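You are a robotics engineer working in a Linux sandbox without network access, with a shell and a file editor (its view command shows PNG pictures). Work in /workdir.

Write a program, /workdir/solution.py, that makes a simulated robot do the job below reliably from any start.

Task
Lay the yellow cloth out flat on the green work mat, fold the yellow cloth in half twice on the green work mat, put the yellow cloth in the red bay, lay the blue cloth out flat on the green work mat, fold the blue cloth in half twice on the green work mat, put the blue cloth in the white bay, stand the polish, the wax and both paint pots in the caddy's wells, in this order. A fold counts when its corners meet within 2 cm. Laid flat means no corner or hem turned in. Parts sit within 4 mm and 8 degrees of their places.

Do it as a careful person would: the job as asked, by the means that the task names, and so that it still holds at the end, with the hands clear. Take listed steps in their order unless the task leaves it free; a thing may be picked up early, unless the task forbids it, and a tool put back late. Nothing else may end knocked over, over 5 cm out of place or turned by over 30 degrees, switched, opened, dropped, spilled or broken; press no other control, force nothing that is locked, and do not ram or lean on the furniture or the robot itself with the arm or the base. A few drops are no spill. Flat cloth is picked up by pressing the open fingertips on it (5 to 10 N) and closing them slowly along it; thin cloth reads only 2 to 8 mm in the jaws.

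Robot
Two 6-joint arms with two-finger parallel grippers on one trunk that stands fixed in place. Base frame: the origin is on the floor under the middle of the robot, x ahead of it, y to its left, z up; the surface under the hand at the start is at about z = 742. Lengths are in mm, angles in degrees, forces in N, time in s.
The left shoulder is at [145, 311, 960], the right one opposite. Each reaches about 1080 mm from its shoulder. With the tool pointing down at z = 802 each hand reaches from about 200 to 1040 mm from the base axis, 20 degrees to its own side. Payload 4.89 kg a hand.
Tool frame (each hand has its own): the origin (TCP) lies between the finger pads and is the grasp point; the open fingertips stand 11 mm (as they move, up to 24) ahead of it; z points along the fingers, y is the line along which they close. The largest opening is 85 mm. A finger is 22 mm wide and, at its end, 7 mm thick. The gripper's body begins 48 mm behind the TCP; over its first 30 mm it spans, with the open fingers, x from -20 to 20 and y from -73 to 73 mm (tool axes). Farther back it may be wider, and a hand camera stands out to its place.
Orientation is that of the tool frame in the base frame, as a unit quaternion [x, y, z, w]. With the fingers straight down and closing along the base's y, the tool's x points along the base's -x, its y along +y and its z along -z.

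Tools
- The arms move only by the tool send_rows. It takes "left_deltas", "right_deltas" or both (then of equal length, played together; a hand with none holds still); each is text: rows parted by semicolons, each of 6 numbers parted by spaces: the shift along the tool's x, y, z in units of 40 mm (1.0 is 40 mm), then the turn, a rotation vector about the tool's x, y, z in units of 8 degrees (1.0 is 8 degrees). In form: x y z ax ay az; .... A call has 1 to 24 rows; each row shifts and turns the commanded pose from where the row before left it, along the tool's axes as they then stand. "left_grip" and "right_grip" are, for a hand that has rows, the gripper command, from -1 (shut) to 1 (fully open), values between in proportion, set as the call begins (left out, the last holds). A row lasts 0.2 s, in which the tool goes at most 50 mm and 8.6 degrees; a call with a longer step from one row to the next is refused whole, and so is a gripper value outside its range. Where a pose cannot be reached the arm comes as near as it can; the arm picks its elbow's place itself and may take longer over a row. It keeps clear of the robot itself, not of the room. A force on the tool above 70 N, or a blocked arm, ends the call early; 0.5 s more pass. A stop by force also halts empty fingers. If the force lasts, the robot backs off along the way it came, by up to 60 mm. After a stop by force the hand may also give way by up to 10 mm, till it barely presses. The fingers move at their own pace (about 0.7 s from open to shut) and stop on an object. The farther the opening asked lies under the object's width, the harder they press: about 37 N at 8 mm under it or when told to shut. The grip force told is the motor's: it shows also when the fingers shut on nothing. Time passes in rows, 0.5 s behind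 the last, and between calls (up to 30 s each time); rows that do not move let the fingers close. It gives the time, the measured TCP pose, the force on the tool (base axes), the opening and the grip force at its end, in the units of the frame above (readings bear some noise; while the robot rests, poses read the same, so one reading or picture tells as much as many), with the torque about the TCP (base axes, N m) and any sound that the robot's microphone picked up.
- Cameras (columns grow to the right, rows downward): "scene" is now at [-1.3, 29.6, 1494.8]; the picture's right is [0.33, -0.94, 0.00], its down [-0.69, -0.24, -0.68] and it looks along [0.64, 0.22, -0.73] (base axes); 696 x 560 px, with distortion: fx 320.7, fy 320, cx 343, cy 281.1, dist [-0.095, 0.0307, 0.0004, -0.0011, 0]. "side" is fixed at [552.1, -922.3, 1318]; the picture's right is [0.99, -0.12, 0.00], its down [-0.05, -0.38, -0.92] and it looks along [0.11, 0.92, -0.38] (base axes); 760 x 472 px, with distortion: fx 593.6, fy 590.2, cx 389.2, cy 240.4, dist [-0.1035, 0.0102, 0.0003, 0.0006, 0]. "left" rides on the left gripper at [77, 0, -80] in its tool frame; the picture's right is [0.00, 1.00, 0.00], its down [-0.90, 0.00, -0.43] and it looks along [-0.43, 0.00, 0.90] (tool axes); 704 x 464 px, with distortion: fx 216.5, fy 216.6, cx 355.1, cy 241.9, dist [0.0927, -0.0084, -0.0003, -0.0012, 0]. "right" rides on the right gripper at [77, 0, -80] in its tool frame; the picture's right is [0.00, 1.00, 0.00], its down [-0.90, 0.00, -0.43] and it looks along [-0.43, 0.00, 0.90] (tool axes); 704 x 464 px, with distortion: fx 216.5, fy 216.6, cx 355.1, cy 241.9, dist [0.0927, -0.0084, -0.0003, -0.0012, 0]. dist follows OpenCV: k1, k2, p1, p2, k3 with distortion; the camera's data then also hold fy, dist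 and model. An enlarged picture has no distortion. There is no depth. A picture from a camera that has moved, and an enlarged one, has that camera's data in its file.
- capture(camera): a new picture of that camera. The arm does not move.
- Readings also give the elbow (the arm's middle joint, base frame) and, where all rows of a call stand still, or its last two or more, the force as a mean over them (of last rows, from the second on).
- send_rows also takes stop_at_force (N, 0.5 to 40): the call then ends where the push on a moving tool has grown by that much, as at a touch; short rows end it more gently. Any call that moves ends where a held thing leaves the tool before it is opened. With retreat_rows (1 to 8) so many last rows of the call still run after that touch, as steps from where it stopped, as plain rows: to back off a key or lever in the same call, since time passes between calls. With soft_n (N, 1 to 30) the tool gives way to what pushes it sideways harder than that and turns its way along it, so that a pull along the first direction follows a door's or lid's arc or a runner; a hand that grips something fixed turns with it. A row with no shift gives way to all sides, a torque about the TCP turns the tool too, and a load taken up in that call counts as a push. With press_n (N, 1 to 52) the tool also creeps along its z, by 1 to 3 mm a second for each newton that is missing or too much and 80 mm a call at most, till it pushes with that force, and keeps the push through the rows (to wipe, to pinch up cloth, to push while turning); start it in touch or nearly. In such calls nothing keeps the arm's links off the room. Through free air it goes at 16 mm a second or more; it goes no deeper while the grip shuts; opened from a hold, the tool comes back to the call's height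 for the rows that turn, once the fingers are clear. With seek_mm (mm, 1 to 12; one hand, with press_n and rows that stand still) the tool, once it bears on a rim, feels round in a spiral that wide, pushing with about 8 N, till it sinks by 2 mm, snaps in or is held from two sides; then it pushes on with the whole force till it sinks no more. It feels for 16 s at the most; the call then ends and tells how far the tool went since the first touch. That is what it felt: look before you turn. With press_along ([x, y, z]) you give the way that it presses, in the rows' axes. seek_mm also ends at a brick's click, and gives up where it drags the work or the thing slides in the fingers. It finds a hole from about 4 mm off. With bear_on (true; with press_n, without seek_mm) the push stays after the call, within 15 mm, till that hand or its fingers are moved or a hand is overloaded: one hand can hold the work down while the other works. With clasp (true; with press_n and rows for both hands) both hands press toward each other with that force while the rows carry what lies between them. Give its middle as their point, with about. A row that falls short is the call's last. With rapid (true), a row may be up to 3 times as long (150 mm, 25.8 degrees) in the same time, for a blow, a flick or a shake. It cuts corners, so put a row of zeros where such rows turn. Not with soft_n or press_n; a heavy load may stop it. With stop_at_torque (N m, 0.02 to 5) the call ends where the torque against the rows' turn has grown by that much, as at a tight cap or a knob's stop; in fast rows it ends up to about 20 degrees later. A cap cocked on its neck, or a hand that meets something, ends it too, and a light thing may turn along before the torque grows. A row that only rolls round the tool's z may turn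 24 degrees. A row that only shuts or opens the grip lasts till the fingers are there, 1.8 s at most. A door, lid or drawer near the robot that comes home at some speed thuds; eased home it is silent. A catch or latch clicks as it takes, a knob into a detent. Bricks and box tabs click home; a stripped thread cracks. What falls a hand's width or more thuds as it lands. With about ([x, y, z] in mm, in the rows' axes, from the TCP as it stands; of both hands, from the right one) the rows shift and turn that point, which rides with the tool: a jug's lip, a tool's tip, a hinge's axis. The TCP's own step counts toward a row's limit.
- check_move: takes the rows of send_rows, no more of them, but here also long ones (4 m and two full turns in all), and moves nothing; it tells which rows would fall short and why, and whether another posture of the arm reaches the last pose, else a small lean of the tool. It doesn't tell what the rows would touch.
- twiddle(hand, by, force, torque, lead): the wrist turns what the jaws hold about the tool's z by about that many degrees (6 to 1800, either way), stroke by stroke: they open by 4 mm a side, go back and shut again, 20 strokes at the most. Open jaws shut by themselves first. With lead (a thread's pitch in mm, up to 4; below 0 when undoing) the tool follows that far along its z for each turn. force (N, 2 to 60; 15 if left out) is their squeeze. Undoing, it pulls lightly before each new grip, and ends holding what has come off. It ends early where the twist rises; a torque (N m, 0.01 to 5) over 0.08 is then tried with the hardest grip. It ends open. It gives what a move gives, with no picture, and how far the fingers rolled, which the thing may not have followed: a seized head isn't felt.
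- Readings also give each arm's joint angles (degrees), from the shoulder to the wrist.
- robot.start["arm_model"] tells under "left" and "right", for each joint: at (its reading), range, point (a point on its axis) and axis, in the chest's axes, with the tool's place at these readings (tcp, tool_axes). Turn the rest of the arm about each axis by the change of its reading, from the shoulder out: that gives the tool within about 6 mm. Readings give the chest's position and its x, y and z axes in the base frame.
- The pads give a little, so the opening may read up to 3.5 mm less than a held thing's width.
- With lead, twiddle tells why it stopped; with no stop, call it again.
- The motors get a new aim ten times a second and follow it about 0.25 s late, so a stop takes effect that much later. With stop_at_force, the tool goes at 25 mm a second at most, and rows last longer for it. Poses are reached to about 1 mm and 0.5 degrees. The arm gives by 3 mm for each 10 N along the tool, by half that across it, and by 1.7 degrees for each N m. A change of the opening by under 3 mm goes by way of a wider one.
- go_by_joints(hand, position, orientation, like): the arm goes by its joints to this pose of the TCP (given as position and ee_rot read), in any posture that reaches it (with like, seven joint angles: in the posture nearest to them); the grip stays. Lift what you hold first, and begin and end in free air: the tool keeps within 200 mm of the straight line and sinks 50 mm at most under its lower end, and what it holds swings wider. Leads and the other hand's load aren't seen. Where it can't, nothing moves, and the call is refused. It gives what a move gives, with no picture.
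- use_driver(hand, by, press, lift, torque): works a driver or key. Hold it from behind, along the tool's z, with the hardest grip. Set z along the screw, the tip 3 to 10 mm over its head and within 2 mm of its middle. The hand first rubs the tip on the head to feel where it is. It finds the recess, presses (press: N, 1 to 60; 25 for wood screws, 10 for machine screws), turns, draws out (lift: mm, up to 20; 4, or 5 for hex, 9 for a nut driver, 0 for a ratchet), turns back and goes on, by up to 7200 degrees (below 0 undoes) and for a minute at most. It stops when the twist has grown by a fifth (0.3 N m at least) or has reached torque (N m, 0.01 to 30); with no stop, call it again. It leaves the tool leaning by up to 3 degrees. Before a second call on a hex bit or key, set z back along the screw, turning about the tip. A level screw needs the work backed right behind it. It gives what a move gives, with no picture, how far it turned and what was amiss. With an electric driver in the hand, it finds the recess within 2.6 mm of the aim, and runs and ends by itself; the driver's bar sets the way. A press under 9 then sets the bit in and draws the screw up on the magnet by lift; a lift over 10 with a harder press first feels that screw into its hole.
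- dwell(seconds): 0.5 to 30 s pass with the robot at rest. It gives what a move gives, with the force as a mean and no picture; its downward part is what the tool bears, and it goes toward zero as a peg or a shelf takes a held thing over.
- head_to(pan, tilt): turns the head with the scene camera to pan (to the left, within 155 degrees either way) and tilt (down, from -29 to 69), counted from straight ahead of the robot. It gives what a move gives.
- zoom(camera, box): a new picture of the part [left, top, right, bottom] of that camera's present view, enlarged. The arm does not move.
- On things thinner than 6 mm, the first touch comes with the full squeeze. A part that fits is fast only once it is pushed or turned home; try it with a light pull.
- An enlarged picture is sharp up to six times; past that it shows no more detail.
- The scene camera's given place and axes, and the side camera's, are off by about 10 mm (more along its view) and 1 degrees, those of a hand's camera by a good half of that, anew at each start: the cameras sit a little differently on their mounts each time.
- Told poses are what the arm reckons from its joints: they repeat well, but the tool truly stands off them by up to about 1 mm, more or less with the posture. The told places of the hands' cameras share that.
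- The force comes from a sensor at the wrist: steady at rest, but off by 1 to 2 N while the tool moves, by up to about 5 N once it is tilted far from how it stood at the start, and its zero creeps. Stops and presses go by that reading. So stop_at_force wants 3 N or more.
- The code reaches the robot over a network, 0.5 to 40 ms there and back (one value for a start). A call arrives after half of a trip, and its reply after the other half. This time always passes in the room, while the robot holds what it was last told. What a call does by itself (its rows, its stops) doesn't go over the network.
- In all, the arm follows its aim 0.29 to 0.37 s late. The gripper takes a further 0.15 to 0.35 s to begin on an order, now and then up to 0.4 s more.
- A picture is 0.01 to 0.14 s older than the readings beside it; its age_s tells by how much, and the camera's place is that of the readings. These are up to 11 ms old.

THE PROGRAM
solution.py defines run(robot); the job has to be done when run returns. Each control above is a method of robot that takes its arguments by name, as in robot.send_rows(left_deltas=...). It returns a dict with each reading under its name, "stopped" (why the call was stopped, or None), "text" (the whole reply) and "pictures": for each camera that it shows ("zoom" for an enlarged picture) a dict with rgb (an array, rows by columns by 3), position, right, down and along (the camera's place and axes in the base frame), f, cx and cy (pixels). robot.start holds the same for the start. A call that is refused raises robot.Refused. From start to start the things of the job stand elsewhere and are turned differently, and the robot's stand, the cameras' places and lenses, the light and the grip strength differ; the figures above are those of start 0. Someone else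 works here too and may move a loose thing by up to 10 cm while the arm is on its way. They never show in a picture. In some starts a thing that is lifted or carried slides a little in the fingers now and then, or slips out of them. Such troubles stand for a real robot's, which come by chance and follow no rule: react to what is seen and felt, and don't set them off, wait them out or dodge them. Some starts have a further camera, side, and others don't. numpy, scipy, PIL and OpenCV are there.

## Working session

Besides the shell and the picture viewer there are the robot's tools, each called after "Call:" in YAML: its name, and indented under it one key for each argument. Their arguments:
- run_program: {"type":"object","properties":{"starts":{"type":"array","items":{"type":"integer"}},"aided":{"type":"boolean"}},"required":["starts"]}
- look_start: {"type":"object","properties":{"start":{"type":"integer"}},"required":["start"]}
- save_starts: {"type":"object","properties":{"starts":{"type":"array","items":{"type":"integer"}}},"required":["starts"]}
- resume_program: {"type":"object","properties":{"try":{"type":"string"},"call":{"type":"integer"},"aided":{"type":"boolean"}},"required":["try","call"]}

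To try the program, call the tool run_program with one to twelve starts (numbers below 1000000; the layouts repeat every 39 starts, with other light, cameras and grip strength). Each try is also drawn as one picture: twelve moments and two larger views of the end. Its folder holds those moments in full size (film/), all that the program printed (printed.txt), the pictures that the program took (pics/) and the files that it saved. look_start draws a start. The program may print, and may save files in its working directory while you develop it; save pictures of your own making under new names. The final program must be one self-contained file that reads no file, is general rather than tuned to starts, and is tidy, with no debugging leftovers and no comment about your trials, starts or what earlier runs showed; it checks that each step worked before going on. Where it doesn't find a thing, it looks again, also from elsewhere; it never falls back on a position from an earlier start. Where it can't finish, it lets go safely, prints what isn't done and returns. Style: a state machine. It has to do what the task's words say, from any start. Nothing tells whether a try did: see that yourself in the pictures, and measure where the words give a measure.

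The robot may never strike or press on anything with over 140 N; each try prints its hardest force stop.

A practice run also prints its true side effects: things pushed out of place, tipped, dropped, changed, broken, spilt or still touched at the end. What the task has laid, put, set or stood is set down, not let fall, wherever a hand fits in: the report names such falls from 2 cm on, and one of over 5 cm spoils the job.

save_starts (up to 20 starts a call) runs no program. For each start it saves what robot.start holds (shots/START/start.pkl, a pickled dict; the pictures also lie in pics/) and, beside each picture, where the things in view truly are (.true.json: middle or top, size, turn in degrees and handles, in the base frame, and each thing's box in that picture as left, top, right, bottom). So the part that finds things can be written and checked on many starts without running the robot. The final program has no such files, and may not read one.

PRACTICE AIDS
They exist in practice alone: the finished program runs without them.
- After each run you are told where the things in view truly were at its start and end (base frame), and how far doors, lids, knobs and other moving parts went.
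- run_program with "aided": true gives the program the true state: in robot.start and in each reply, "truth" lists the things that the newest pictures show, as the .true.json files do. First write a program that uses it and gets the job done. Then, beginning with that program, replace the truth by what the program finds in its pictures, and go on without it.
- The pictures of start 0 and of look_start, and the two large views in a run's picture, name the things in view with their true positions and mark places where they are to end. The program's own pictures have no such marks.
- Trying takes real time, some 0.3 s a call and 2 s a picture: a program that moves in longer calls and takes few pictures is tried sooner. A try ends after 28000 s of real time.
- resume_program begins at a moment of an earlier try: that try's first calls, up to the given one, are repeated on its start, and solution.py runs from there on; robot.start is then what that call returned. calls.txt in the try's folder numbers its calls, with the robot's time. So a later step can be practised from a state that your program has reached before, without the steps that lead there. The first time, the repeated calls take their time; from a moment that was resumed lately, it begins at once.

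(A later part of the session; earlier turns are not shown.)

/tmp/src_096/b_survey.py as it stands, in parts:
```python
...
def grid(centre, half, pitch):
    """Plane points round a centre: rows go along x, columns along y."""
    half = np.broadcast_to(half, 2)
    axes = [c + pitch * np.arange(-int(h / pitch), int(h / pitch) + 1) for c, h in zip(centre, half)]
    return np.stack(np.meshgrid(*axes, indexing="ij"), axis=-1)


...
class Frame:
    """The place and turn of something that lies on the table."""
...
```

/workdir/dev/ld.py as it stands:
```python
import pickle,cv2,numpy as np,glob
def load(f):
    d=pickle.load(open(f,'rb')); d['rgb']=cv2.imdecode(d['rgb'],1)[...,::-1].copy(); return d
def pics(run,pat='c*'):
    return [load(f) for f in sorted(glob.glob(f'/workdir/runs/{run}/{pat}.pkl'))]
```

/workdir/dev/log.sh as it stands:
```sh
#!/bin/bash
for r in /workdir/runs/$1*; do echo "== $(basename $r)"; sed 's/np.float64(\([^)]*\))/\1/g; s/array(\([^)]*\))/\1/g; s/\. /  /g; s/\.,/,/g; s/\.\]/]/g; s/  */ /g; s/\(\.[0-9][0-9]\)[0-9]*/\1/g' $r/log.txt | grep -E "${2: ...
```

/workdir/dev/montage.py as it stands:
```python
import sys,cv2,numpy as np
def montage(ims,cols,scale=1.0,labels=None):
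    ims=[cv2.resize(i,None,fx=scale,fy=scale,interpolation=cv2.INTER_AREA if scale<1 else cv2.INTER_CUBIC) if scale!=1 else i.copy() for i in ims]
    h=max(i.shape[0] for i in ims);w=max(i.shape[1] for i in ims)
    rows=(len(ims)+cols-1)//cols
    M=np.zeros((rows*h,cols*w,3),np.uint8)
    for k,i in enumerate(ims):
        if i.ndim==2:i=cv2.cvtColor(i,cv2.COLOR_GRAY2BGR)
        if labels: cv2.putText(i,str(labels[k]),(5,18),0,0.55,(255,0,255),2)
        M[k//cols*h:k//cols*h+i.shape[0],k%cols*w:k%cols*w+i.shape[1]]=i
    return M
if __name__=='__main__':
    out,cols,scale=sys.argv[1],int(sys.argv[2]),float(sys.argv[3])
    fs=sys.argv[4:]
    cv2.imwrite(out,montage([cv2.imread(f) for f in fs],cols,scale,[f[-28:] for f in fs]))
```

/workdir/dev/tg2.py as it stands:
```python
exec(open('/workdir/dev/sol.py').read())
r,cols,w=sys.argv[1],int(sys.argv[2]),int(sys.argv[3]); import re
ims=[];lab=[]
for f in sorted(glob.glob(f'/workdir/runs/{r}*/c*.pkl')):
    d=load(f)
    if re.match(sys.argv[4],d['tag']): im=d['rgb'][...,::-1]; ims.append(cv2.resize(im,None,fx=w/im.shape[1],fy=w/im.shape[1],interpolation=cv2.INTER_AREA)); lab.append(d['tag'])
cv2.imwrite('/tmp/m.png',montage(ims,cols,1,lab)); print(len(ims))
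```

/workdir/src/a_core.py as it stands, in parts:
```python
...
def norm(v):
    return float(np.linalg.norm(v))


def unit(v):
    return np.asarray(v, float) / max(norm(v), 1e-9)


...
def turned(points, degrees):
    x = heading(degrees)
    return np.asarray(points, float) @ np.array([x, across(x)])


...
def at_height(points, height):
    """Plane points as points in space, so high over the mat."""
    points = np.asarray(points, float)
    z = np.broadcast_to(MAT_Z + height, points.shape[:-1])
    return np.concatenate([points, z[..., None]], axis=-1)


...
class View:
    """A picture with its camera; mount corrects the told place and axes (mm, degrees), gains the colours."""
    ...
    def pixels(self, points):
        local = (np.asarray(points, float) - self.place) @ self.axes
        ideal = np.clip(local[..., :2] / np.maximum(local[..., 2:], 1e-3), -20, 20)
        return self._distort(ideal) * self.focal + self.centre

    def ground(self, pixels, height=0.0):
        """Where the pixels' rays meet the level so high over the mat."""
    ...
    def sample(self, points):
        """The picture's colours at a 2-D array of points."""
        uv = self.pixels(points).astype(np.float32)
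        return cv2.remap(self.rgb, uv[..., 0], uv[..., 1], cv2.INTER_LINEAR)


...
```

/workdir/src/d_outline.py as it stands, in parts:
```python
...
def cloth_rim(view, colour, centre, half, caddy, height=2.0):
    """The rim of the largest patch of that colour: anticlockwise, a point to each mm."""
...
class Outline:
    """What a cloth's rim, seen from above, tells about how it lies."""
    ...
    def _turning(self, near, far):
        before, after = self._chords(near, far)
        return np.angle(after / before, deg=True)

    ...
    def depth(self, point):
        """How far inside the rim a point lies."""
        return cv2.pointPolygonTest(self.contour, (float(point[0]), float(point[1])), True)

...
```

```bash
cd /workdir; cat dev/main.py; cat dev/mk.sh; cat /tmp/md.py; nproc
```

```text
def run(robot):
    Job(Spy(robot)).run()
#!/bin/bash
cd /workdir; cat src/*.py dev/dbg.py "$@" > solution.py; python3 -m pyflakes solution.py 2>/dev/null | head; python3 -c "import ast;ast.parse(open('/workdir/solution.py').read())"; date
exec(open('/workdir/dev/sol.py').read())
import re
f=lambda v:' '.join(f'{x:3.0f}'+(',' if i%2 else '') for i,x in enumerate(v))
R=[]
for r in [r for p in sys.argv[1].split(',') for r in runs(p)]:
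    if not os.path.exists(f'/workdir/runs/{r}/state.pk'): continue
    st=pickle.load(open(f'/workdir/runs/{r}/state.pk','rb')); K=Frame(st[3],st[4]); seq=[]; row=None; lc=-99
    for l in open(f'/workdir/runs/{r}/log.txt'):
        m=re.search(r'inspect > (\w+)|   strip|check_square >|check_bay >',l)
        if not m: continue
        if m[1] in('spread','trail','make_room','check_bay','check_square','draw_clear'): seq=[]; continue
        c=int(l[1:].split()[0]); d=load(f'/workdir/runs/{r}/c{c:04d}_zoom.pkl'); col='blue' if 'blue' in d['tag'] else 'yellow'; C=np.array(d['truth'][col+' cloth']['own_corners'])
        if m[1]:
            v=View(d,st[0]); o=Outline(cloth_rim(v,col,C[:,:2].mean(0),250,K)); i=np.linalg.norm(C[:,:2]-o.corners[3],axis=1).argmin()
            sk=norm(o.corners[3]-o.corners[1])-norm(o.corners[2]-o.corners[0]); seq.append(f"{sk*(1 if i%2==0 else -1):.0f}{m[1][:2]}"); last=(sk,o)
        elif 'strip' in m[0]:
            o=np.argsort(-C[:,1]); order=sorted(o[:2],key=lambda i:C[i,2])+sorted(o[2:],key=lambda i:-C[i,2])
            row=dict(n=f'{r[:3]} {r[9:]:>4} {col[0]} c{c:3d} '+'AB'[order[0]%2]+f' skew {last[0]:3.0f}',s=np.r_[(C[order[0]]-C[order[1]])[:2],(C[order[3]]-C[order[2]])[:2]],seq=' '.join(seq)); R.append(row); seq=[]
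        elif row is not None:
            k='q' if 'square' in m[0] else 'b'
            if k not in row: Q=C[order]; row[k]=(Q-Q[1])[[0,2,3],:2].ravel(); row[k+'m']=np.linalg.norm(Q[:,None]-Q,axis=-1).max()
for r in sorted(R,key=lambda r:r['n'][16]): print(r['n'],f(r['s']),'|',*((f(r['q'][2:]),round(r['qm'])) if 'q' in r else ()),'|',*((f(r['b']),round(r['bm'])) if 'b' in r else ()),'|',r['seq'])
2
```

```bash
cd /workdir; for r in 096 097 098 099 100; do dev/log.sh $r '' 190 30 | grep -v TEXT; done 2>&1 | cut -c1-200 | head -90; grep -n "def REL" -A8 dev/dbg.py
```

```text
== 096_start1004
[2 321s] before [0 0 7] [ -2 -11 5] [-6 -7 1] [ -4 -14 1]
[8 329s] pressed [-1.2 -0.7 4.1] [0 0 1.1 0 0 0 ]
[11 335s] turned [0 0 6] [10 -3 6] [ 8 -5 1] [14 -5 1] [124.8 130.6 137.1 131.6] -6.00
[23 356s] arch [-1.4 1.7 9.5] [ 0.1 -0.2 1.1]
[28 365s] held 2.0
[32 369s] s0 [ 69 175] [ 50 -61 0 36] [0 0 5] [ 7 -10 5] [41 1 2] [44 -6 3]
[35 372s] s4 [-17 110] [ 50 -47 0 18] [0 0 6] [ 8 -9 6] [78 4 1] [79 -3 4]
[38 376s] s8 [ 0 20] [50 -0 0 38] [0 0 7] [12 -3 6] [75 60 1] [79 54 4]
[41 378s] s12 [ -0 -47] [19 -0 0 28] [ 0 0 17] [12 1 15] [71 62 11] [76 58 23]
[45 385s] after [ 0 0 16] [12 0 15] [71 62 10] [76 58 22] [146.6 182.5 114.1 219.9] 0.21 [-66 -72.9] [ 94.9 129 ]
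== 097_start1004
[2 321s] before [0 0 7] [ -2 -11 5] [-6 -7 1] [ -4 -14 1]
[15 340s] arch [-0.7 2.6 6.3] [ 0 -0.5 0.6]
[20 349s] held 1.6
[27 366s] after [ 0 0 10] [ -2 -16 9] [ -6 -10 5] [ -4 -16 5] [115 139.4 130.7 118.8] 0.04 [-54 -61.9] [77.4 80.8]
[27 366s] short [ 0.6 14.3]
== 098_start1004
[2 321s] before [0 0 7] [ -2 -11 5] [-6 -7 1] [ -4 -14 1]
[15 340s] arch [-0.3 2.8 6.2] [-0.1 -0.6 1.3]
[20 349s] held 2.0
[27 366s] after [ 0 0 26] [ 0 -12 18] [-1 -6 8] [ 0 -9 12] [111.3 142.6 134.8 129.4] 0.03 [-54.9 -72.8] [90.4 79.5]
[27 366s] short [-0.4 10.6]
[38 384s] after [ 0 0 25] [ 0 -11 17] [-1 -6 5] [ 0 -9 11] [112.1 143 133.3 130.2] 0.03 [-55.6 -72.6] [88.8 79.7]
[38 384s] short [-0.1 11.8]
[50 403s] after [ 0 0 24] [ 0 -11 16] [-1 -6 5] [ 0 -9 10] [112.2 143.4 133.4 129.5] 0.03 [-55.4 -72.8] [88.6 78.9]
[50 403s] short [-1.7 12.5]
== 099_start1004
[2 321s] before [0 0 7] [ -2 -11 5] [-6 -7 1] [ -4 -14 1] [627 404 1]
[12 336s] -16 [0 0 7] [ -3 -12 6] [-6 -7 1] [ -5 -14 1] [630 388 1] [134.5 135.8 131.6 123.7] [ 1.2 12.3]
[21 351s] 16 [0 0 7] [ -1 -11 6] [-5 -7 1] [ -4 -14 1] [627 404 1] [133.8 136.9 131.7 123.3] [-0.4 11.7]
[30 366s] 10 [0 0 7] [ -1 -11 6] [-5 -8 1] [ -3 -15 1] [625 413 1] [135.3 136.3 131.9 123.4] [-0.1 10.5]
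== 100_start1004
[2 321s] before [0 0 7] [ -2 -11 5] [-6 -7 1] [ -4 -14 1]
[15 341s] arch [-0.3 2.8 7.5] [ 0 -0.8 0.7]
[20 351s] held 1.6
[23 356s] 7 [ -6 131] [ 64 -57 0 18] [0 0 3] [-12 -6 3] [-14 -1 1] [-18 -5 1]
[25 358s] 8 [-21 110] [ 64 -47 0 16] [0 0 4] [-10 -8 3] [-15 -5 1] [-18 -10 1]
[27 359s] 9 [-22 85] [ 64 -29 0 24] [0 0 3] [ -9 -12 3] [-13 -10 1] [-15 -14 1]
[29 362s] 11 [-4 42] [64 -0 0 38] [0 0 2] [ -4 -16 4] [ -8 -15 1] [ -7 -20 2]
[31 364s] 13 [-4 -4] [55 -0 0 38] [ 0 0 26] [ -2 -14 13] [-8 -8 7] [ -7 -13 7]
[33 365s] 15 [ -4 -50] [46 -0 0 38] [0 0 8] [ -2 -20 9] [ -8 -15 5] [ -7 -20 5]
[35 367s] 16 [ -4 -48] [19 -0 0 28] [0 0 9] [ 0 -18 10] [ -6 -18 5] [ -4 -21 5]
[39 373s] after [0 0 9] [ -1 -18 10] [ -7 -18 5] [ -5 -21 5] [115 142.1 136.5 117.2] 0.04 [-58.2 -74.6] [73.8 70.8]
77:def REL(C):
78-    if C.colour+' cloth' not in SPY[0].truth: return ()
79-    c=OC(SPY[0],C.colour); return (c-[*c[0,:2],0]).round().astype(int)
```

```bash
cd /workdir; python3 dev/tg2.py 100_start1004 4 480 't s|arch' 2>&1 | tail -2; ls runs | tail -5
```

```text
7
096_start1004
097_start1004
098_start1004
099_start1004
100_start1004
```

View /tmp/m.png

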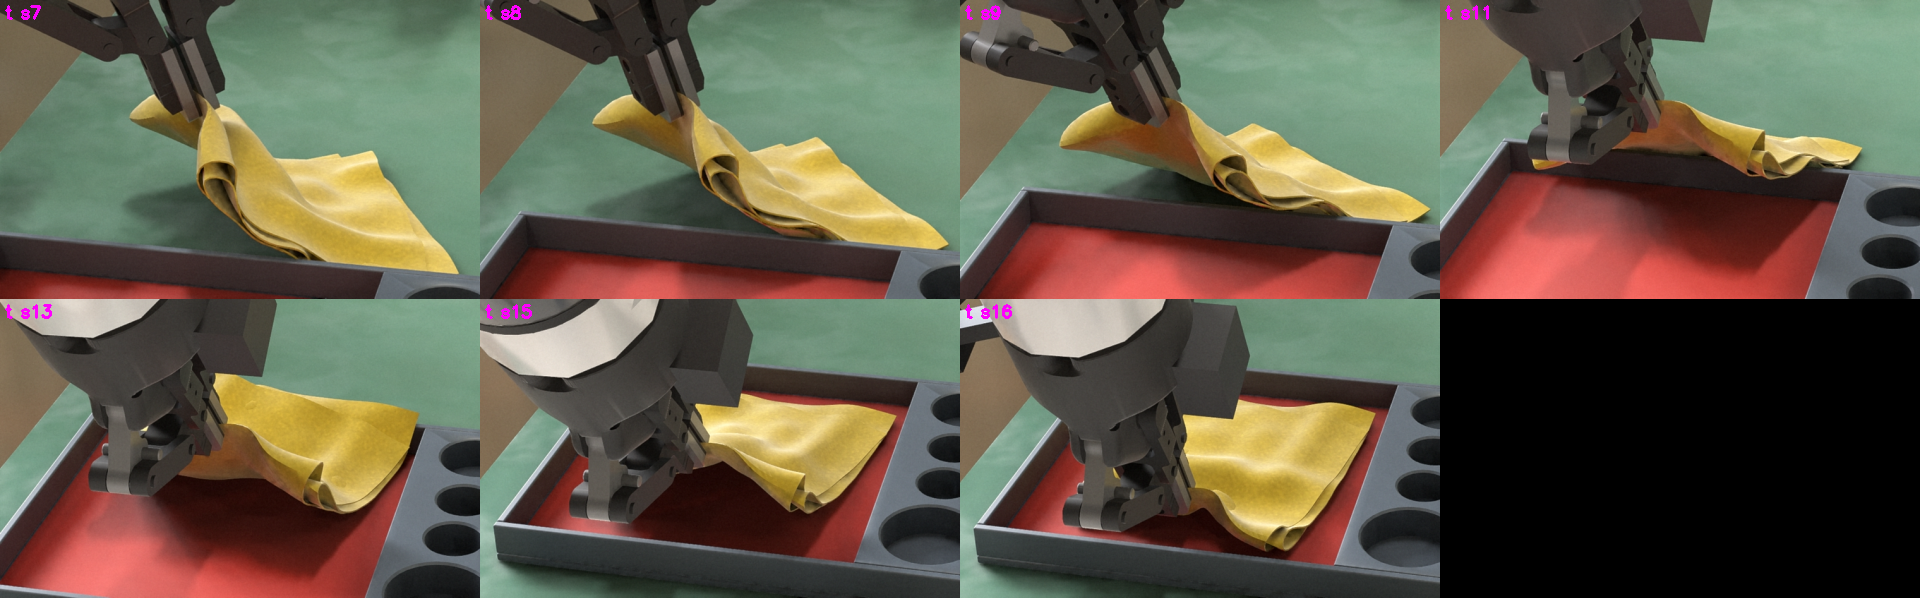

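```bash
cd /workdir; cat > /tmp/tk.py <<'E'
exec(open('/workdir/dev/sol.py').read())
import re,glob
R=[]
for p in sorted(glob.glob('/workdir/runs/*/log.txt')):
    r=p.split('/')[-2]
    if int(r[:3])<60 or not os.path.exists(f'/workdir/runs/{r}/state.pk'): continue
    seq=[]; last=None
    for l in open(p):
        m=re.search(r'inspect > (\w+)|   strip',l)
        if not m: continue
        if m[1] in('spread','trail','make_room','check_bay','check_square','draw_clear'): seq=[]; continue
        c=int(l[1:].split()[0])
        try: d=load(f'/workdir/runs/{r}/c{c:04d}_zoom.pkl'); col='blue' if 'blue' in d['tag'] else 'yellow'; C=np.array(d['truth'][col+' cloth']['own_corners'])
        except Exception as e: continue
        if m[1]: seq.append((m[1][:4],C))
        elif seq:
            o=np.argsort(-C[:,1]); F=seq[-1][1]; Fc=F[:,:2]-F[:,:2].mean(0); order=[int((Fc@v).argmax()) for v in ([-1,1],[1,1],[1,-1],[-1,-1])]
            sk=norm(Fc[order[0]]-Fc[order[2]])-norm(Fc[order[1]]-Fc[order[3]])
            R.append(('AB'[order[0]%2],f'{r[:3]} {r[9:]:>4} {col[0]} c{c:3d} sk {sk:3.0f} L {(C[order[0]]-C[order[1]])[:2].round().astype(int)} R {(C[order[3]]-C[order[2]])[:2].round().astype(int)} z {(F[order,2]-742).round().astype(int)} zs {(C[order,2]-742).round().astype(int)} x {F[:,0].mean():.0f} '+' '.join(f'{s}{c[order[0],2]-742:.0f}' for s,c in seq))); seq=[]
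for r in sorted(R): print(*r)
E
python3 /tmp/tk.py
```

```text
A 064    5 y c172 sk  17 L [ 1 13] R [-10   5] z [1 7 1 1] zs [ 3  9 17 19] x 584 smoo1 fold1
A 064    5 y c303 sk   3 L [-1  4] R [-6 -1] z [2 1 1 2] zs [ 1  1 22 18] x 584 smoo1 fold2
A 064    9 y c155 sk  22 L [22  5] R [ 2 11] z [1 1 1 1] zs [ 1  2  5 12] x 621 smoo1 fold1
A 064    9 y c284 sk  -1 L [-2  3] R [-1  4] z [1 1 4 1] zs [ 1  1 21 20] x 594 smoo1 fold1
A 064   12 y c168 sk  -1 L [ 1 -2] R [-7 -1] z [1 1 1 1] zs [ 1  1 11  7] x 537 smoo3 fold1
A 073    5 y c175 sk   3 L [-1  4] R [-2  2] z [3 1 1 1] zs [ 1  1 30 29] x 582 smoo1 fold3
A 073    7 b c556 sk  -4 L [0 0] R [-26   3] z [ 1  1  9 11] zs [ 2  3 30 21] x 526 smoo1 fold1
A 073    7 y c256 sk  10 L [3 3] R [-6 -2] z [1 1 1 8] zs [ 3  4 39 27] x 514 smoo1 turn1 fold1
A 073   22 y c617 sk  19 L [6 9] R [-48  31] z [ 1 17  1  5] zs [ 5 18 22 16] x 568 smoo1 fold1
A 080    4 y c196 sk  13 L [-2 13] R [-2  8] z [ 1 11  1  2] zs [ 1 15 29 21] x 556 smoo5 to_b1 turn1 to_h1 fold1
A 080    9 y c290 sk  11 L [1 7] R [0 5] z [ 3 11  1  1] zs [ 3 15 27 25] x 586 smoo1 to_b1 to_b3 to_h-1 stre1 to_b1 turn-1 to_b3 turn3 to_h3 fold3
A 080   11 y c236 sk  -2 L [4 2] R [-6  1] z [19 14  1  1] zs [ 1 18 26 25] x 577 smoo18 to_b21 to_h22 to_b20 turn21 to_h19 stre19 fold19
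A 080   26 y c339 sk  -1 L [ 0 10] R [ 5 -7] z [ 1 13 10  3] zs [ 1 15 42 24] x 524 smoo1 to_b1 to_h1 stre1 to_b1 turn1 to_h1 fold1
A 080   27 y c158 sk  11 L [-6  6] R [-5 14] z [1 1 1 1] zs [ 1  1 28 24] x 515 smoo1 fold1
A 080   35 b c312 sk  16 L [ 4 12] R [-2 -1] z [ 1 12  6  1] zs [ 1 13 39 31] x 556 smoo1 to_b1 turn1 to_h1 fold1
A 080   37 y c262 sk  13 L [-9 14] R [ 0 15] z [1 8 4 3] zs [ 1  9 26 20] x 714 smoo1 fold1
A 086   39 y c283 sk  -3 L [ 5 -2] R [-4 -2] z [1 5 1 1] zs [ 1  7 25 17] x 637 to_b1 to_b1 turn1 to_h1 stre1 fold1
A 086   42 b c266 sk  17 L [ 0 12] R [0 7] z [ 1 13  2  1] zs [ 1 16 21 19] x 629 smoo1 fold1
A 086   42 y c146 sk  11 L [0 8] R [-3  4] z [1 3 1 2] zs [ 1  5 24 22] x 632 smoo1 fold1
A 086   43 y c141 sk  12 L [23  7] R [-4 -4] z [ 1 13  2  2] zs [ 1 15 24 21] x 583 smoo1 fold1
A 086   51 y c142 sk  -2 L [-2  0] R [-6  2] z [11  1  1  8] zs [ 1  1 26 20] x 520 smoo14 fold11
A 086   55 y c200 sk   3 L [-2  6] R [-3  0] z [1 1 1 1] zs [ 1  3 29 25] x 515 smoo1 fold1
A 086   59 y c175 sk  22 L [32 -1] R [-6 -6] z [ 7 16  7  1] zs [ 1 16 33 27] x 554 smoo1 to_b7 turn8 to_h8 fold7
A 086   65 b c321 sk  23 L [ 4 14] R [ 3 12] z [ 1 12  1  1] zs [ 4 15 12 21] x 524 smoo1 to_b1 turn1 to_h1 fold1
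A 086   65 y c165 sk   4 L [ 2 -1] R [-4  3] z [1 5 1 1] zs [ 1  5 28 26] x 534 smoo1 fold1
A 086   67 y c305 sk   4 L [-2  6] R [-3  6] z [8 1 1 1] zs [ 1  6 18 17] x 520 smoo11 fold8
A 086   73 y c228 sk   8 L [10 12] R [-2 -8] z [ 1 17  8  4] zs [ 2 20 36 20] x 558 smoo4 to_b3 to_b2 to_h1 stre1 to_b1 turn1 to_h1 stre1 fold1
A 086   76 b c278 sk  -6 L [-2  5] R [-1 -1] z [1 1 1 2] zs [ 1  1 26 19] x 704 smoo9 stre1 stre1 fold1
A 093 1004 y c157 sk  12 L [-2  6] R [-3  7] z [1 1 3 1] zs [ 1  5 17 16] x 522 smoo1 stre1 fold1
A 093 1008 b c348 sk  13 L [1 6] R [-6  4] z [1 2 1 6] zs [ 1  4 27 20] x 575 smoo1 fold1
A 093 1013 b c324 sk  12 L [0 6] R [-1  7] z [3 2 1 4] zs [ 1  3 24 20] x 525 smoo4 fold3
A 093 1013 y c192 sk  16 L [0 9] R [-3  8] z [1 5 1 5] zs [ 1  7 31 22] x 539 smoo8 fold1
A 093 1018 b c375 sk  13 L [2 5] R [-2  8] z [2 4 4 2] zs [ 1  5 26 21] x 515 smoo2 fold2
A 093 1034 y c278 sk   7 L [12  2] R [-3  1] z [1 5 1 1] zs [ 6  7 28 26] x 521 smoo1 fold1
A 093 1038 b c340 sk  12 L [4 4] R [-5  6] z [1 3 3 5] zs [ 1  5 28 22] x 534 smoo1 fold1
B 064    5 y c404 sk   6 L [-1  2] R [-5  1] z [1 1 1 3] zs [ 4  4 21 15] x 583 smoo1 fold1
B 073    1 y c166 sk  -5 L [ 2 -9] R [-14  -2] z [6 1 1 1] zs [ 1  1 21 20] x 519 smoo6 stre6 fold6
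B 073    1 y c278 sk -13 L [ 5 -7] R [  2 -16] z [1 1 8 3] zs [ 2  1 34 20] x 521 smoo1 fold1
B 073    5 b c291 sk -23 L [ -5 -14] R [-37  13] z [6 1 1 2] zs [ 1  1 21 19] x 518 smoo5 fold6
B 073    7 b c360 sk  -8 L [-3 -4] R [ 0 -3] z [2 1 1 1] zs [ 1  1 22 18] x 490 smoo1 fold2
B 073   22 y c170 sk   1 L [-2  4] R [-26  13] z [ 3  1  1 25] zs [ 1  2 16 14] x 628 smoo1 stre3 fold3
B 073   37 y c164 sk  -5 L [ 2 -4] R [-4 -7] z [1 1 1 1] zs [ 1  1 27 23] x 720 smoo0 fold1
B 080    4 b c476 sk  -3 L [-7  8] R [24 15] z [3 1 6 1] zs [ 1  2 28 24] x 592 smoo1 stre1 fold3
B 080    4 y c353 sk  -5 L [-1 -3] R [-3 -2] z [3 4 4 4] zs [ 1  3 26 13] x 514 smoo3 stre3 fold3
B 080    9 y c450 sk  -6 L [-26  -8] R [-2  7] z [13  1  1  1] zs [ 1  1 33 28] x 586 smoo10 to_b10 turn8 to_h13 stre13 fold13
B 080   11 b c369 sk  -4 L [-9  1] R [1 1] z [1 1 3 1] zs [ 1  1 26 23] x 523 smoo1 fold1
B 080   14 y c206 sk   1 L [-25  -5] R [-19   8] z [18  1  1  2] zs [ 1  4 17 13] x 516 smoo17 fold18
B 080   27 y c306 sk  -5 L [-10   7] R [7 4] z [1 1 1 1] zs [ 4  2 25 23] x 512 smoo1 stre1 stre1 fold1
B 080   27 y c447 sk   8 L [-12   5] R [-2  2] z [1 4 1 1] zs [10 14 18 19] x 515 smoo1 fold1
B 080   33 y c175 sk -21 L [-16  -7] R [ 9 -6] z [12  4  6  1] zs [ 0  2 32 29] x 564 smoo12 fold12
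B 080   35 y c159 sk -13 L [-7 -5] R [ 1 -4] z [1 1 1 1] zs [ 1  4 29 29] x 586 smoo3 fold1
B 080   37 y c163 sk  -7 L [ -4 -10] R [-31   4] z [3 1 1 9] zs [ 1  1 22  9] x 673 smoo3 stre3 fold3
B 086   48 y c156 sk -11 L [-21  -3] R [-5 -4] z [7 1 3 2] zs [ 1  1 28 22] x 568 smoo7 stre7 fold7
B 086   51 b c264 sk  -7 L [ 5 -7] R [-2 -4] z [1 1 3 1] zs [ 2  3 27 18] x 528 smoo1 stre1 fold1
B 086   67 y c204 sk -13 L [-2 -8] R [-1 -2] z [2 7 1 1] zs [ 1 12 27  8] x 536 smoo1 fold2
B 086   76 y c157 sk -12 L [-1 -5] R [ -3 -14] z [1 3 5 4] zs [ 1  7 34 22] x 712 smoo1 fold1
B 093 1002 y c454 sk -17 L [-2  2] R [27 -8] z [1 1 1 5] zs [ 7  8 20 11] x 525 smoo1 stre1 to_b1 turn-1 to_h1 fold1
B 093 1004 b c356 sk -10 L [ -9 -27] R [-18  -7] z [12  1  1  6] zs [ 0  1 23  6] x 530 smoo9 to_b9 turn7 to_h12 fold12
B 093 1008 y c208 sk  -2 L [ 3 -2] R [-3 -8] z [2 9 5 8] zs [ 1  8 34 21] x 569 smoo2 fold2
B 093 1012 y c177 sk -10 L [  9 -13] R [  3 -10] z [1 1 1 1] zs [ 1  1 24 22] x 665 fold1
B 093 1014 b c378 sk -13 L [ -3 -12] R [-4 -6] z [10  1  3  5] zs [ 1  9 26 19] x 655 smoo10 stre10 stre10 fold10
B 093 1014 y c140 sk -20 L [-11 -23] R [-1 -8] z [8 1 1 1] zs [ 0  1 30 15] x 620 smoo9 fold8
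B 093 1018 y c241 sk  -5 L [-11 -16] R [-4 -3] z [11  1  1  4] zs [ 0  1 21 13] x 560 smoo11 to_b11 to_b9 to_b11 turn11 to_b11 to_b11 turn9 to_h11 stre11 fold11
B 093 1023 y c309 sk -20 L [ 0 -9] R [ -4 -15] z [7 7 1 1] zs [ 1 11 24 20] x 631 smoo6 fold7
B 093 1023 y c446 sk -15 L [-11 -20] R [ -3 -11] z [13  9  1  2] zs [ 0 13 28 16] x 578 smoo12 stre15 fold13
B 093 1026 y c373 sk -23 L [-16 -11] R [-1 -5] z [9 1 1 3] zs [ 8 11 28 22] x 522 smoo8 stre11 fold11 stre10 stre9 fold9
B 093 1034 b c407 sk -10 L [ -1 -10] R [-6 -7] z [1 2 9 8] zs [ 1  4 32 13] x 628 smoo1 stre1 fold1
B 093 1038 y c187 sk   2 L [-1  0] R [-2 -4] z [1 3 5 1] zs [ 1  6 32 16] x 530 smoo1 to_b1 turn-1 to_h1 fold1
```

```bash
cd /workdir; ls runs/093_start1014 | sed -n 1,400p | grep -v zoom | tr '\n' ' ' | cut -c1-900; cat > /tmp/tk2.py <<'E'
exec(open('/workdir/dev/sol.py').read())
import re,glob
R=[]
for p in sorted(glob.glob('/workdir/runs/*/log.txt')):
    r=p.split('/')[-2]
    if int(r[:3])<70 or not os.path.exists(f'/workdir/runs/{r}/state.pk'): continue
    st=pickle.load(open(f'/workdir/runs/{r}/state.pk','rb')); K=Frame(st[3],st[4])
    for l in open(p):
        if 'inspect > fold_once' not in l: continue
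        c=int(l[1:].split()[0]); d=load(f'/workdir/runs/{r}/c{c:04d}_zoom.pkl'); col='blue' if 'blue' in d['tag'] else 'yellow'; C=np.array(d['truth'][col+' cloth']['own_corners'])
        o=Outline(cloth_rim(View(d,st[0]),col,C[:,:2].mean(0),250,K))
        for k in range(c+1,c+14):
            f=f'/workdir/runs/{r}/c{k:04d}_left.pkl'
            if os.path.exists(f) and load(f)['position'][2]<742+150: break
        else: continue
        v=View(load(f),st[0]); out=[]
        for j in (2,3):
            rim=cloth_rim(v,col,o.corners[j],70,K)
            z=C[np.linalg.norm(C[:,:2]-o.corners[j],axis=1).argmin(),2]-742
            out+=[round(z,1),None if rim is None else round(max(-o.depth(q) for q in rim if norm(q-o.corners[j])<35),1)]
        R.append((*out,r,c,(v.place-[*o.corners[2],742]).round()))
for r in sorted(R,key=lambda r:r[0]): print(*r)
E
python3 /tmp/tk2.py
```

```text
c0000_left.pkl c0000_right.pkl c0000_scene.pkl c0000_side.pkl c0001_left.pkl c0002_scene.pkl c0004_left.pkl c0006_left.pkl c0008_left.pkl c0010_left.pkl c0012_left.pkl c0120_left.pkl c0122_left.pkl c0123_right.pkl c0131_left.pkl c0132_right.pkl c0352_left.pkl c0354_left.pkl c0355_right.pkl c0369_left.pkl c0370_right.pkl calls.txt film film.png log.txt pics printed.txt solution.py state.pk trace.txt 
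1.0 -0.7 6.0 3.4 073_start1 137 [-130.   52.  111.]
1.0 1.0 1.0 0.7 073_start1 255 [-126.   59.  111.]
1.0 0.3 3.0 2.0 073_start22 148 [-124.   66.  111.]
1.0 0.7 1.0 -0.7 073_start37 140 [-121.   67.  112.]
1.0 1.1 3.0 -0.3 073_start5 152 [-129.   49.  120.]
1.0 0.6 6.0 0.0 073_start5 269 [-130.   49.  119.]
1.0 1.0 1.0 3.8 073_start7 233 [-128.   63.  110.]
1.0 1.1 2.0 2.0 073_start7 338 [-129.   51.  111.]
1.0 1.0 1.0 1.8 073_start7 534 [-128.   52.  111.]
1.0 0.7 1.0 1.1 080_start11 347 [-130.   57.  111.]
1.0 0.8 18.0 15.4 080_start14 184 [-127.   70.  111.]
1.0 -0.0 1.0 4.6 080_start27 134 [-138.   65.  119.]
1.0 0.5 1.0 3.0 080_start27 283 [-136.   67.  121.]
1.0 1.9 1.0 2.3 080_start35 138 [-126.   59.  109.]
1.0 -0.6 3.0 0.8 080_start37 139 [-122.   62.  114.]
1.0 1.1 3.0 0.6 080_start4 453 [-128.   50.  119.]
1.0 0.5 13.0 2.2 080_start9 426 [-124.   74.  123.]
1.0 1.7 7.0 0.8 086_start48 135 [-126.   56.  123.]
1.0 1.0 11.0 4.9 086_start51 120 [-130.   67.  128.]
1.0 0.9 1.0 2.2 086_start51 243 [-124.   83.  128.]
1.0 -0.2 1.0 1.8 086_start55 177 [-126.   76.  128.]
1.0 0.6 8.0 4.0 086_start67 282 [-136.   66.  121.]
1.0 2.3 1.0 2.3 086_start76 255 [-132.   64.  116.]
1.0 2.5 1.0 0.7 093_start1002 432 [-123.   69.  119.]
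1.0 0.9 1.0 1.3 093_start1004 134 [-135.   54.  113.]
1.0 1.2 12.0 7.5 093_start1004 334 [-122.   64.  111.]
1.0 0.2 1.0 0.9 093_start1012 153 [-129.   57.  123.]
1.0 1.6 8.0 5.1 093_start1014 118 [-130.   56.  118.]
1.0 3.1 10.0 2.1 093_start1014 350 [-120.   80.  118.]
1.0 0.2 11.0 4.7 093_start1018 218 [-123.   67.  117.]
1.0 0.6 11.0 11.1 093_start1026 313 [-123.   57.  115.]
1.0 0.0 9.0 7.7 093_start1026 351 [-123.   59.  113.]
2.0 0.1 1.0 1.1 093_start1008 326 [-126.   60.  128.]
2.0 1.8 3.0 2.6 093_start1013 301 [-127.   61.  116.]
2.0 0.2 1.0 0.3 093_start1034 385 [-119.   67.  117.]
3.0 0.5 1.0 0.4 086_start42 124 [-126.   66.  117.]
3.0 2.3 1.0 1.8 086_start76 134 [-127.   69.  117.]
3.0 0.6 1.0 0.8 093_start1038 167 [-123.   65.  115.]
3.0 3.7 1.0 1.0 093_start1038 318 [-126.   68.  116.]
4.0 1.0 1.0 1.1 080_start27 423 [-136.   70.  121.]
4.0 1.6 12.0 2.8 080_start33 153 [-126.   50.  112.]
4.0 4.4 3.0 1.5 080_start4 331 [-126.   69.  116.]
4.0 0.0 2.0 1.3 093_start1018 353 [-127.   61.  117.]
5.0 -0.8 1.0 5.1 086_start39 260 [-138.   47.  122.]
5.0 4.2 1.0 2.4 086_start65 142 [-128.   63.  123.]
5.0 1.5 1.0 1.9 093_start1013 168 [-121.   73.  116.]
5.0 0.2 1.0 -0.0 093_start1034 256 [-121.   68.  116.]
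7.0 1.9 2.0 0.6 086_start67 181 [-131.   66.  122.]
7.0 2.7 7.0 2.9 093_start1023 286 [-128.   53.  117.]
8.0 2.2 1.0 1.4 080_start37 239 [-118.   80.  113.]
9.0 0.8 2.0 -0.1 093_start1008 186 [-122.   69.  129.]
9.0 0.6 13.0 6.0 093_start1023 425 [-123.   64.  117.]
9.0 2.1 1.0 1.1 093_start1034 165 [-118.   68.  117.]
9.0 2.6 1.0 0.4 093_start1034 212 [-123.   66.  117.]
11.0 3.5 1.0 0.8 080_start4 172 [-128.   64.  117.]
11.0 1.5 3.0 0.9 080_start9 267 [-135.   68.  123.]
12.0 3.9 1.0 2.2 080_start35 289 [-129.   66.  110.]
12.0 5.0 1.0 3.1 086_start65 297 [-134.   63.  125.]
13.0 2.1 1.0 1.6 080_start26 316 [-133.   71.  129.]
13.0 6.0 1.0 0.3 086_start42 242 [-124.   66.  115.]
13.0 5.3 1.0 0.2 086_start43 118 [-128.   69.  111.]
14.0 6.4 19.0 13.9 080_start11 213 [-128.   76.  114.]
16.0 4.4 7.0 3.4 086_start59 151 [-135.   61.  123.]
17.0 9.0 1.0 2.0 073_start22 595 [-125.   73.  111.]
17.0 6.1 1.0 5.4 086_start73 205 [-136.   46.  105.]
```

```bash
cd /workdir; cat > /tmp/tk3.py <<'E'
exec(open('/workdir/dev/sol.py').read())
import re,glob
R=[]
for p in sorted(glob.glob('/workdir/runs/*/log.txt')):
    r=p.split('/')[-2]
    if int(r[:3])<70 or not os.path.exists(f'/workdir/runs/{r}/state.pk'): continue
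    st=pickle.load(open(f'/workdir/runs/{r}/state.pk','rb')); K=Frame(st[3],st[4])
    for l in open(p):
        if 'inspect > fold_once' not in l: continue
        c=int(l[1:].split()[0]); d=load(f'/workdir/runs/{r}/c{c:04d}_zoom.pkl'); col='blue' if 'blue' in d['tag'] else 'yellow'; C=np.array(d['truth'][col+' cloth']['own_corners'])
        V=View(d,st[0]); o=Outline(cloth_rim(V,col,C[:,:2].mean(0),250,K))
        for k in range(c+1,c+14):
            f=f'/workdir/runs/{r}/c{k:04d}_left.pkl'
            if os.path.exists(f) and load(f)['position'][2]<742+150: break
        else: continue
        v=View(load(f),st[0]); z=C[np.linalg.norm(C[:,:2]-o.corners[3],axis=1).argmin(),2]-742
        g=at_height(grid(o.corners[3]+[15,-15],40,0.6),2)
        im=np.vstack([np.clip(w.sample(g),0,255).astype(np.uint8) for w in (V,v)]).copy(); cv2.putText(im,f'{z:.0f}',(100,20),0,.7,(255,0,255),2)
        R.append((z,im))
R.sort(key=lambda r:-r[0]); R=[r[1] for r in R[:20]+R[20::2]][:42]
cv2.imwrite('/tmp/m.png',np.vstack([np.hstack(R[i:i+14]) for i in (0,14,28)])[...,::-1])
E
python3 /tmp/tk3.py
```

```text
(no output)
```

View /tmp/m.png

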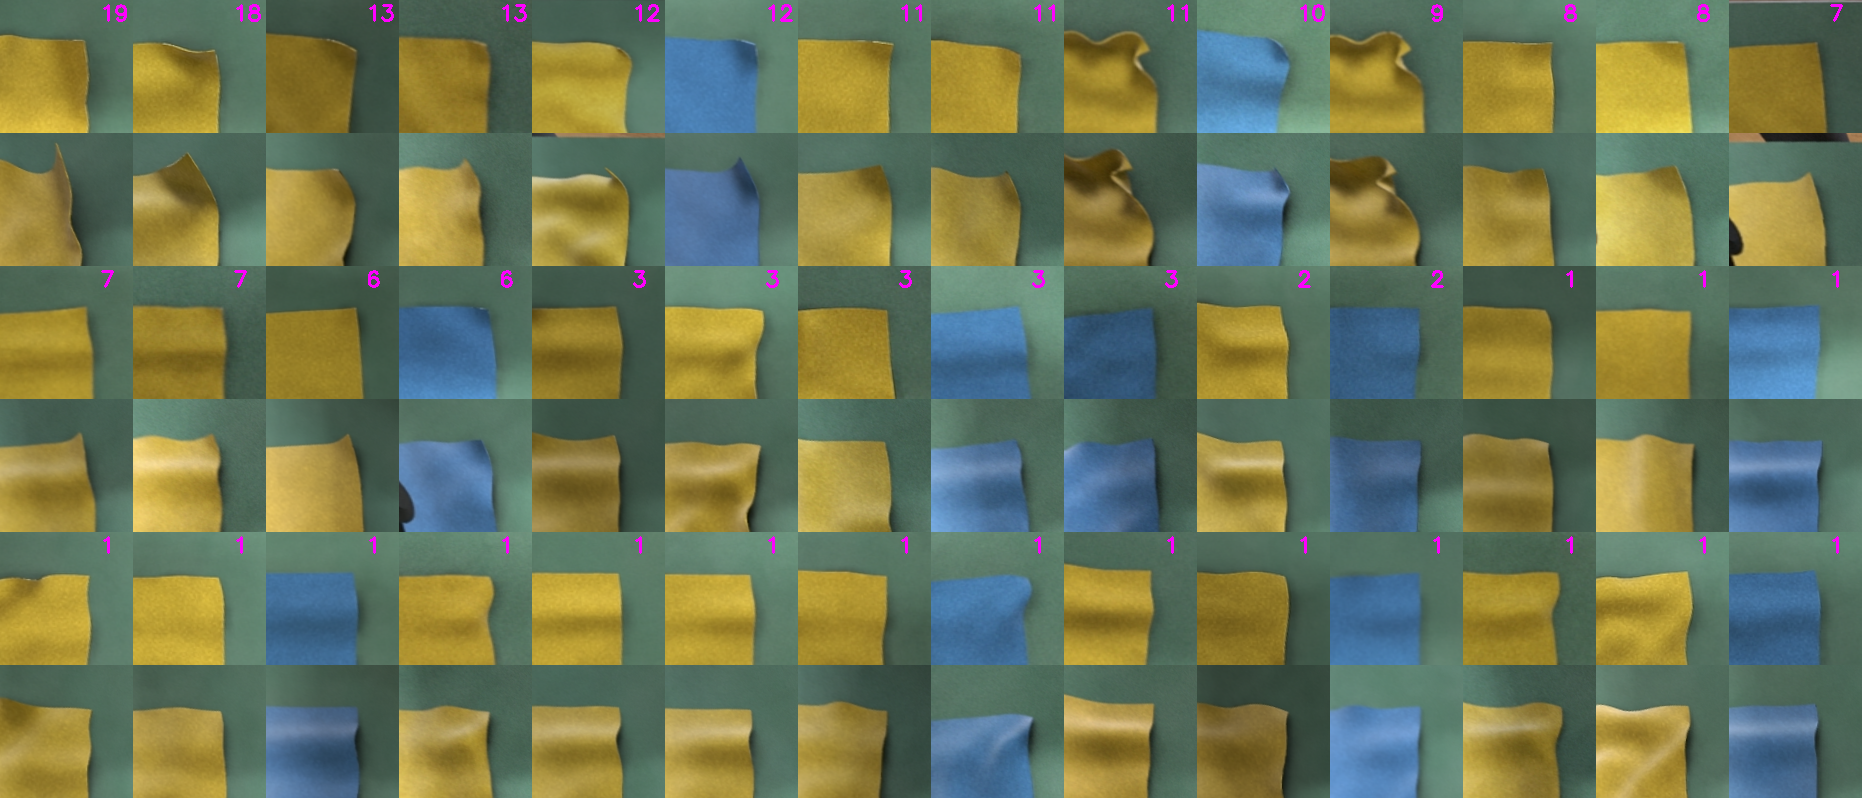

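```bash
cd /workdir; cat > /tmp/tk4.py <<'E'
exec(open('/workdir/dev/sol.py').read())
import re,glob
R=[]
for p in sorted(glob.glob('/workdir/runs/*/log.txt')):
    r=p.split('/')[-2]
    if int(r[:3])<70 or not os.path.exists(f'/workdir/runs/{r}/state.pk'): continue
    st=pickle.load(open(f'/workdir/runs/{r}/state.pk','rb')); K=Frame(st[3],st[4])
    for l in open(p):
        if 'inspect > fold_once' not in l: continue
        c=int(l[1:].split()[0]); d=load(f'/workdir/runs/{r}/c{c:04d}_zoom.pkl'); col='blue' if 'blue' in d['tag'] else 'yellow'; T=d['truth'][col+' cloth']; C=np.array(T['own_corners'])
        V=View(d,st[0]); o=Outline(cloth_rim(V,col,C[:,:2].mean(0),250,K))
        for k in range(c+1,c+14):
            f=f'/workdir/runs/{r}/c{k:04d}_left.pkl'
            if os.path.exists(f) and load(f)['position'][2]<742+150: break
        else: continue
        v=View(load(f),st[0]); i=np.linalg.norm(C[:,:2]-o.corners[3],axis=1).argmin(); z=C[i,2]-742
        low=cloth_rim(v,col,o.corners[3],70,K); out=unit(o.corners[3]-o.corners[1])
        tip=o.rim[(o.rim@out).argmax()]
        hs=np.arange(0,22.); ray=np.array([v.ground(v.pixels(at_height(V.ground(V.pixels(at_height(tip,2)),h),h)),2) for h in hs])
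        e=[]
        for a in (0,15,25):
            near=low[np.linalg.norm(low-tip,axis=1)<25]; t2=near[(near@turned(out,a)).argmax()]; e.append(hs[np.linalg.norm(ray-t2,axis=1).argmin()])
        L=Outline(low); t2=min(L.vertices,key=lambda q:norm(q.place-tip)+q.angle/5).place; e.append(hs[np.linalg.norm(ray-t2,axis=1).argmin()])
        dent=max(cv2.pointPolygonTest(cv2.convexHull(o.contour),(float(q[0]),float(q[1])),True) for q in o.rim)
        sk=norm(o.corners[3]-o.corners[1])-norm(o.corners[2]-o.corners[0])
        R.append((z,np.array(e).astype(int),'AB'[i%2],round(sk),r,c,'dent',round(dent,1),round(o._turning(0,10).min()),round(o.gaps.max(),1),[T[k] for k in T if k.startswith('open') or k.startswith('spread')]))
for r in sorted(R,key=lambda r:r[0]): print(*r)
print(T)
E
python3 /tmp/tk4.py
```

```text
1.0 [1 2 2 1] B -13 073_start1 255 dent 3.8 -16 4.5 []
1.0 [1 3 4 1] A 12 073_start22 595 dent 4.3 -47 5.3 []
1.0 [1 2 2 1] B -10 073_start37 140 dent 5.7 -12 6.3 []
1.0 [1 1 1 1] A 0 073_start7 233 dent 3.1 -22 6.7 []
1.0 [2 2 2 2] A -6 073_start7 534 dent 4.0 -17 5.4 []
1.0 [1 1 2 0] B -3 080_start11 347 dent 6.5 -16 4.3 []
1.0 [1 1 2 1] A -7 080_start26 316 dent 5.9 -25 4.1 []
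1.0 [0 1 2 0] A 14 080_start27 134 dent 4.0 -29 3.7 []
1.0 [1 2 2 1] B -1 080_start27 283 dent 6.2 -19 6.1 []
1.0 [1 2 2 1] B 10 080_start27 423 dent 4.2 -12 5.0 []
1.0 [0 0 0 0] B -14 080_start35 138 dent 3.8 -19 4.1 []
1.0 [0 1 2 0] A 10 080_start35 289 dent 5.9 -22 4.2 []
1.0 [2 2 2 1] A 17 080_start37 239 dent 3.9 -12 4.3 []
1.0 [2 3 4 1] A 10 080_start4 172 dent 4.0 -20 4.7 []
1.0 [2 2 2 2] A -10 086_start39 260 dent 8.1 -11 6.1 []
1.0 [1 2 3 1] A 11 086_start42 124 dent 6.0 -21 3.1 []
1.0 [1 2 3 0] A 14 086_start42 242 dent 6.6 -12 4.8 []
1.0 [1 1 2 1] A 12 086_start43 118 dent 8.0 -23 4.5 []
1.0 [0 1 2 0] B -5 086_start51 243 dent 3.1 -22 4.0 []
1.0 [2 2 3 1] A 5 086_start55 177 dent 6.9 -25 4.6 []
1.0 [0 0 0 0] A 3 086_start65 142 dent 4.5 -12 4.6 []
1.0 [0 0 2 0] A 13 086_start65 297 dent 4.3 -21 3.8 []
1.0 [1 2 2 1] A 0 086_start73 205 dent 10.8 -20 5.3 []
1.0 [1 1 2 0] B -15 086_start76 134 dent 6.9 -25 4.3 []
1.0 [1 1 4 1] A -7 086_start76 255 dent 4.2 -14 4.1 []
1.0 [1 3 4 1] B -6 093_start1002 432 dent 3.5 -17 5.7 []
1.0 [2 2 2 2] A 17 093_start1004 134 dent 3.9 -17 4.7 []
1.0 [1 2 3 2] A 11 093_start1008 326 dent 3.5 -24 2.4 []
1.0 [2 3 3 1] B -12 093_start1012 153 dent 4.5 -16 4.4 []
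1.0 [0 1 3 0] A 9 093_start1013 168 dent 4.7 -27 5.8 []
1.0 [2 3 3 1] A 8 093_start1034 165 dent 7.0 -20 4.3 []
1.0 [1 2 3 1] A 11 093_start1034 212 dent 4.8 -16 3.8 []
1.0 [2 3 3 2] A 8 093_start1034 256 dent 3.8 -12 3.1 []
1.0 [1 2 2 1] B -3 093_start1034 385 dent 3.0 -27 2.9 []
1.0 [0 0 1 0] B 5 093_start1038 167 dent 4.3 -20 2.5 []
1.0 [2 2 2 2] A 12 093_start1038 318 dent 4.3 -19 3.2 []
2.0 [3 3 3 3] B -5 073_start7 338 dent 4.0 -19 3.8 []
2.0 [2 3 3 2] B -14 086_start67 181 dent 2.7 -16 4.5 []
2.0 [3 3 3 3] B -4 093_start1008 186 dent 5.8 -36 2.9 []
2.0 [1 2 2 1] A 12 093_start1018 353 dent 4.6 -17 4.6 []
3.0 [4 4 4 4] B -2 073_start22 148 dent 5.8 -29 7.8 []
3.0 [3 4 5 2] A -2 073_start5 152 dent 6.5 -18 4.8 []
3.0 [3 4 4 3] B -6 080_start37 139 dent 4.3 -29 4.1 []
3.0 [3 3 4 3] B 1 080_start4 331 dent 5.6 -25 3.9 []
3.0 [4 4 4 4] B 1 080_start4 453 dent 5.8 -24 6.1 []
3.0 [2 3 5 2] A 10 080_start9 267 dent 3.1 -22 4.7 []
3.0 [3 3 4 3] A 12 093_start1013 301 dent 3.6 -24 2.9 []
6.0 [5 6 6 6] B -7 073_start1 137 dent 5.3 -11 5.4 []
6.0 [4 5 6 5] B -22 073_start5 269 dent 3.9 -33 2.8 []
7.0 [4 5 5 5] B -4 086_start48 135 dent 5.2 -18 3.4 []
7.0 [6 6 6 6] A 15 086_start59 151 dent 7.1 -14 4.1 []
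7.0 [7 7 7 7] B -20 093_start1023 286 dent 6.6 -28 4.3 []
8.0 [7 8 8 8] A 10 086_start67 282 dent 2.7 -15 3.6 []
8.0 [8 8 8 8] B -20 093_start1014 118 dent 5.5 -17 5.5 []
9.0 [10 13 14 10] B -16 093_start1026 351 dent 7.1 -75 7.6 []
10.0 [4 7 8 8] B -6 093_start1014 350 dent 4.5 -18 5.9 []
11.0 [ 8 10 10  9] A -5 086_start51 120 dent 3.2 -14 4.6 []
11.0 [ 9 10 10 10] B 6 093_start1018 218 dent 3.6 -10 7.5 []
11.0 [13 14 16 13] B -21 093_start1026 313 dent 7.9 -82 5.0 []
12.0 [10 11 11 11] B -2 080_start33 153 dent 5.0 -26 5.9 []
12.0 [10 10 10 10] B -9 093_start1004 334 dent 2.7 -13 4.5 []
13.0 [ 9 12 12 12] B 0 080_start9 426 dent 7.2 -30 4.9 []
13.0 [12 12 12 12] B -11 093_start1023 425 dent 4.6 -19 3.5 []
18.0 [16 18 19 19] B 14 080_start14 184 dent 4.8 -22 9.1 []
19.0 [16 16 17 17] A 2 080_start11 213 dent 5.5 -17 6.1 []
{'name': 'blue cloth', 'centre': [534.0, 166.0, 744.0], 'corners': [[663.0, 41.0, 745.0], [659.0, 287.0, 745.0], [406.0, 292.0, 743.0], [409.0, 46.0, 747.0]], 'top_z': 753.0, 'own_corners': [[663.0, 41.0, 745.0], [659.0, 287.0, 745.0], [406.0, 292.0, 743.0], [409.0, 46.0, 747.0]], 'lies_open': 0.97}
```

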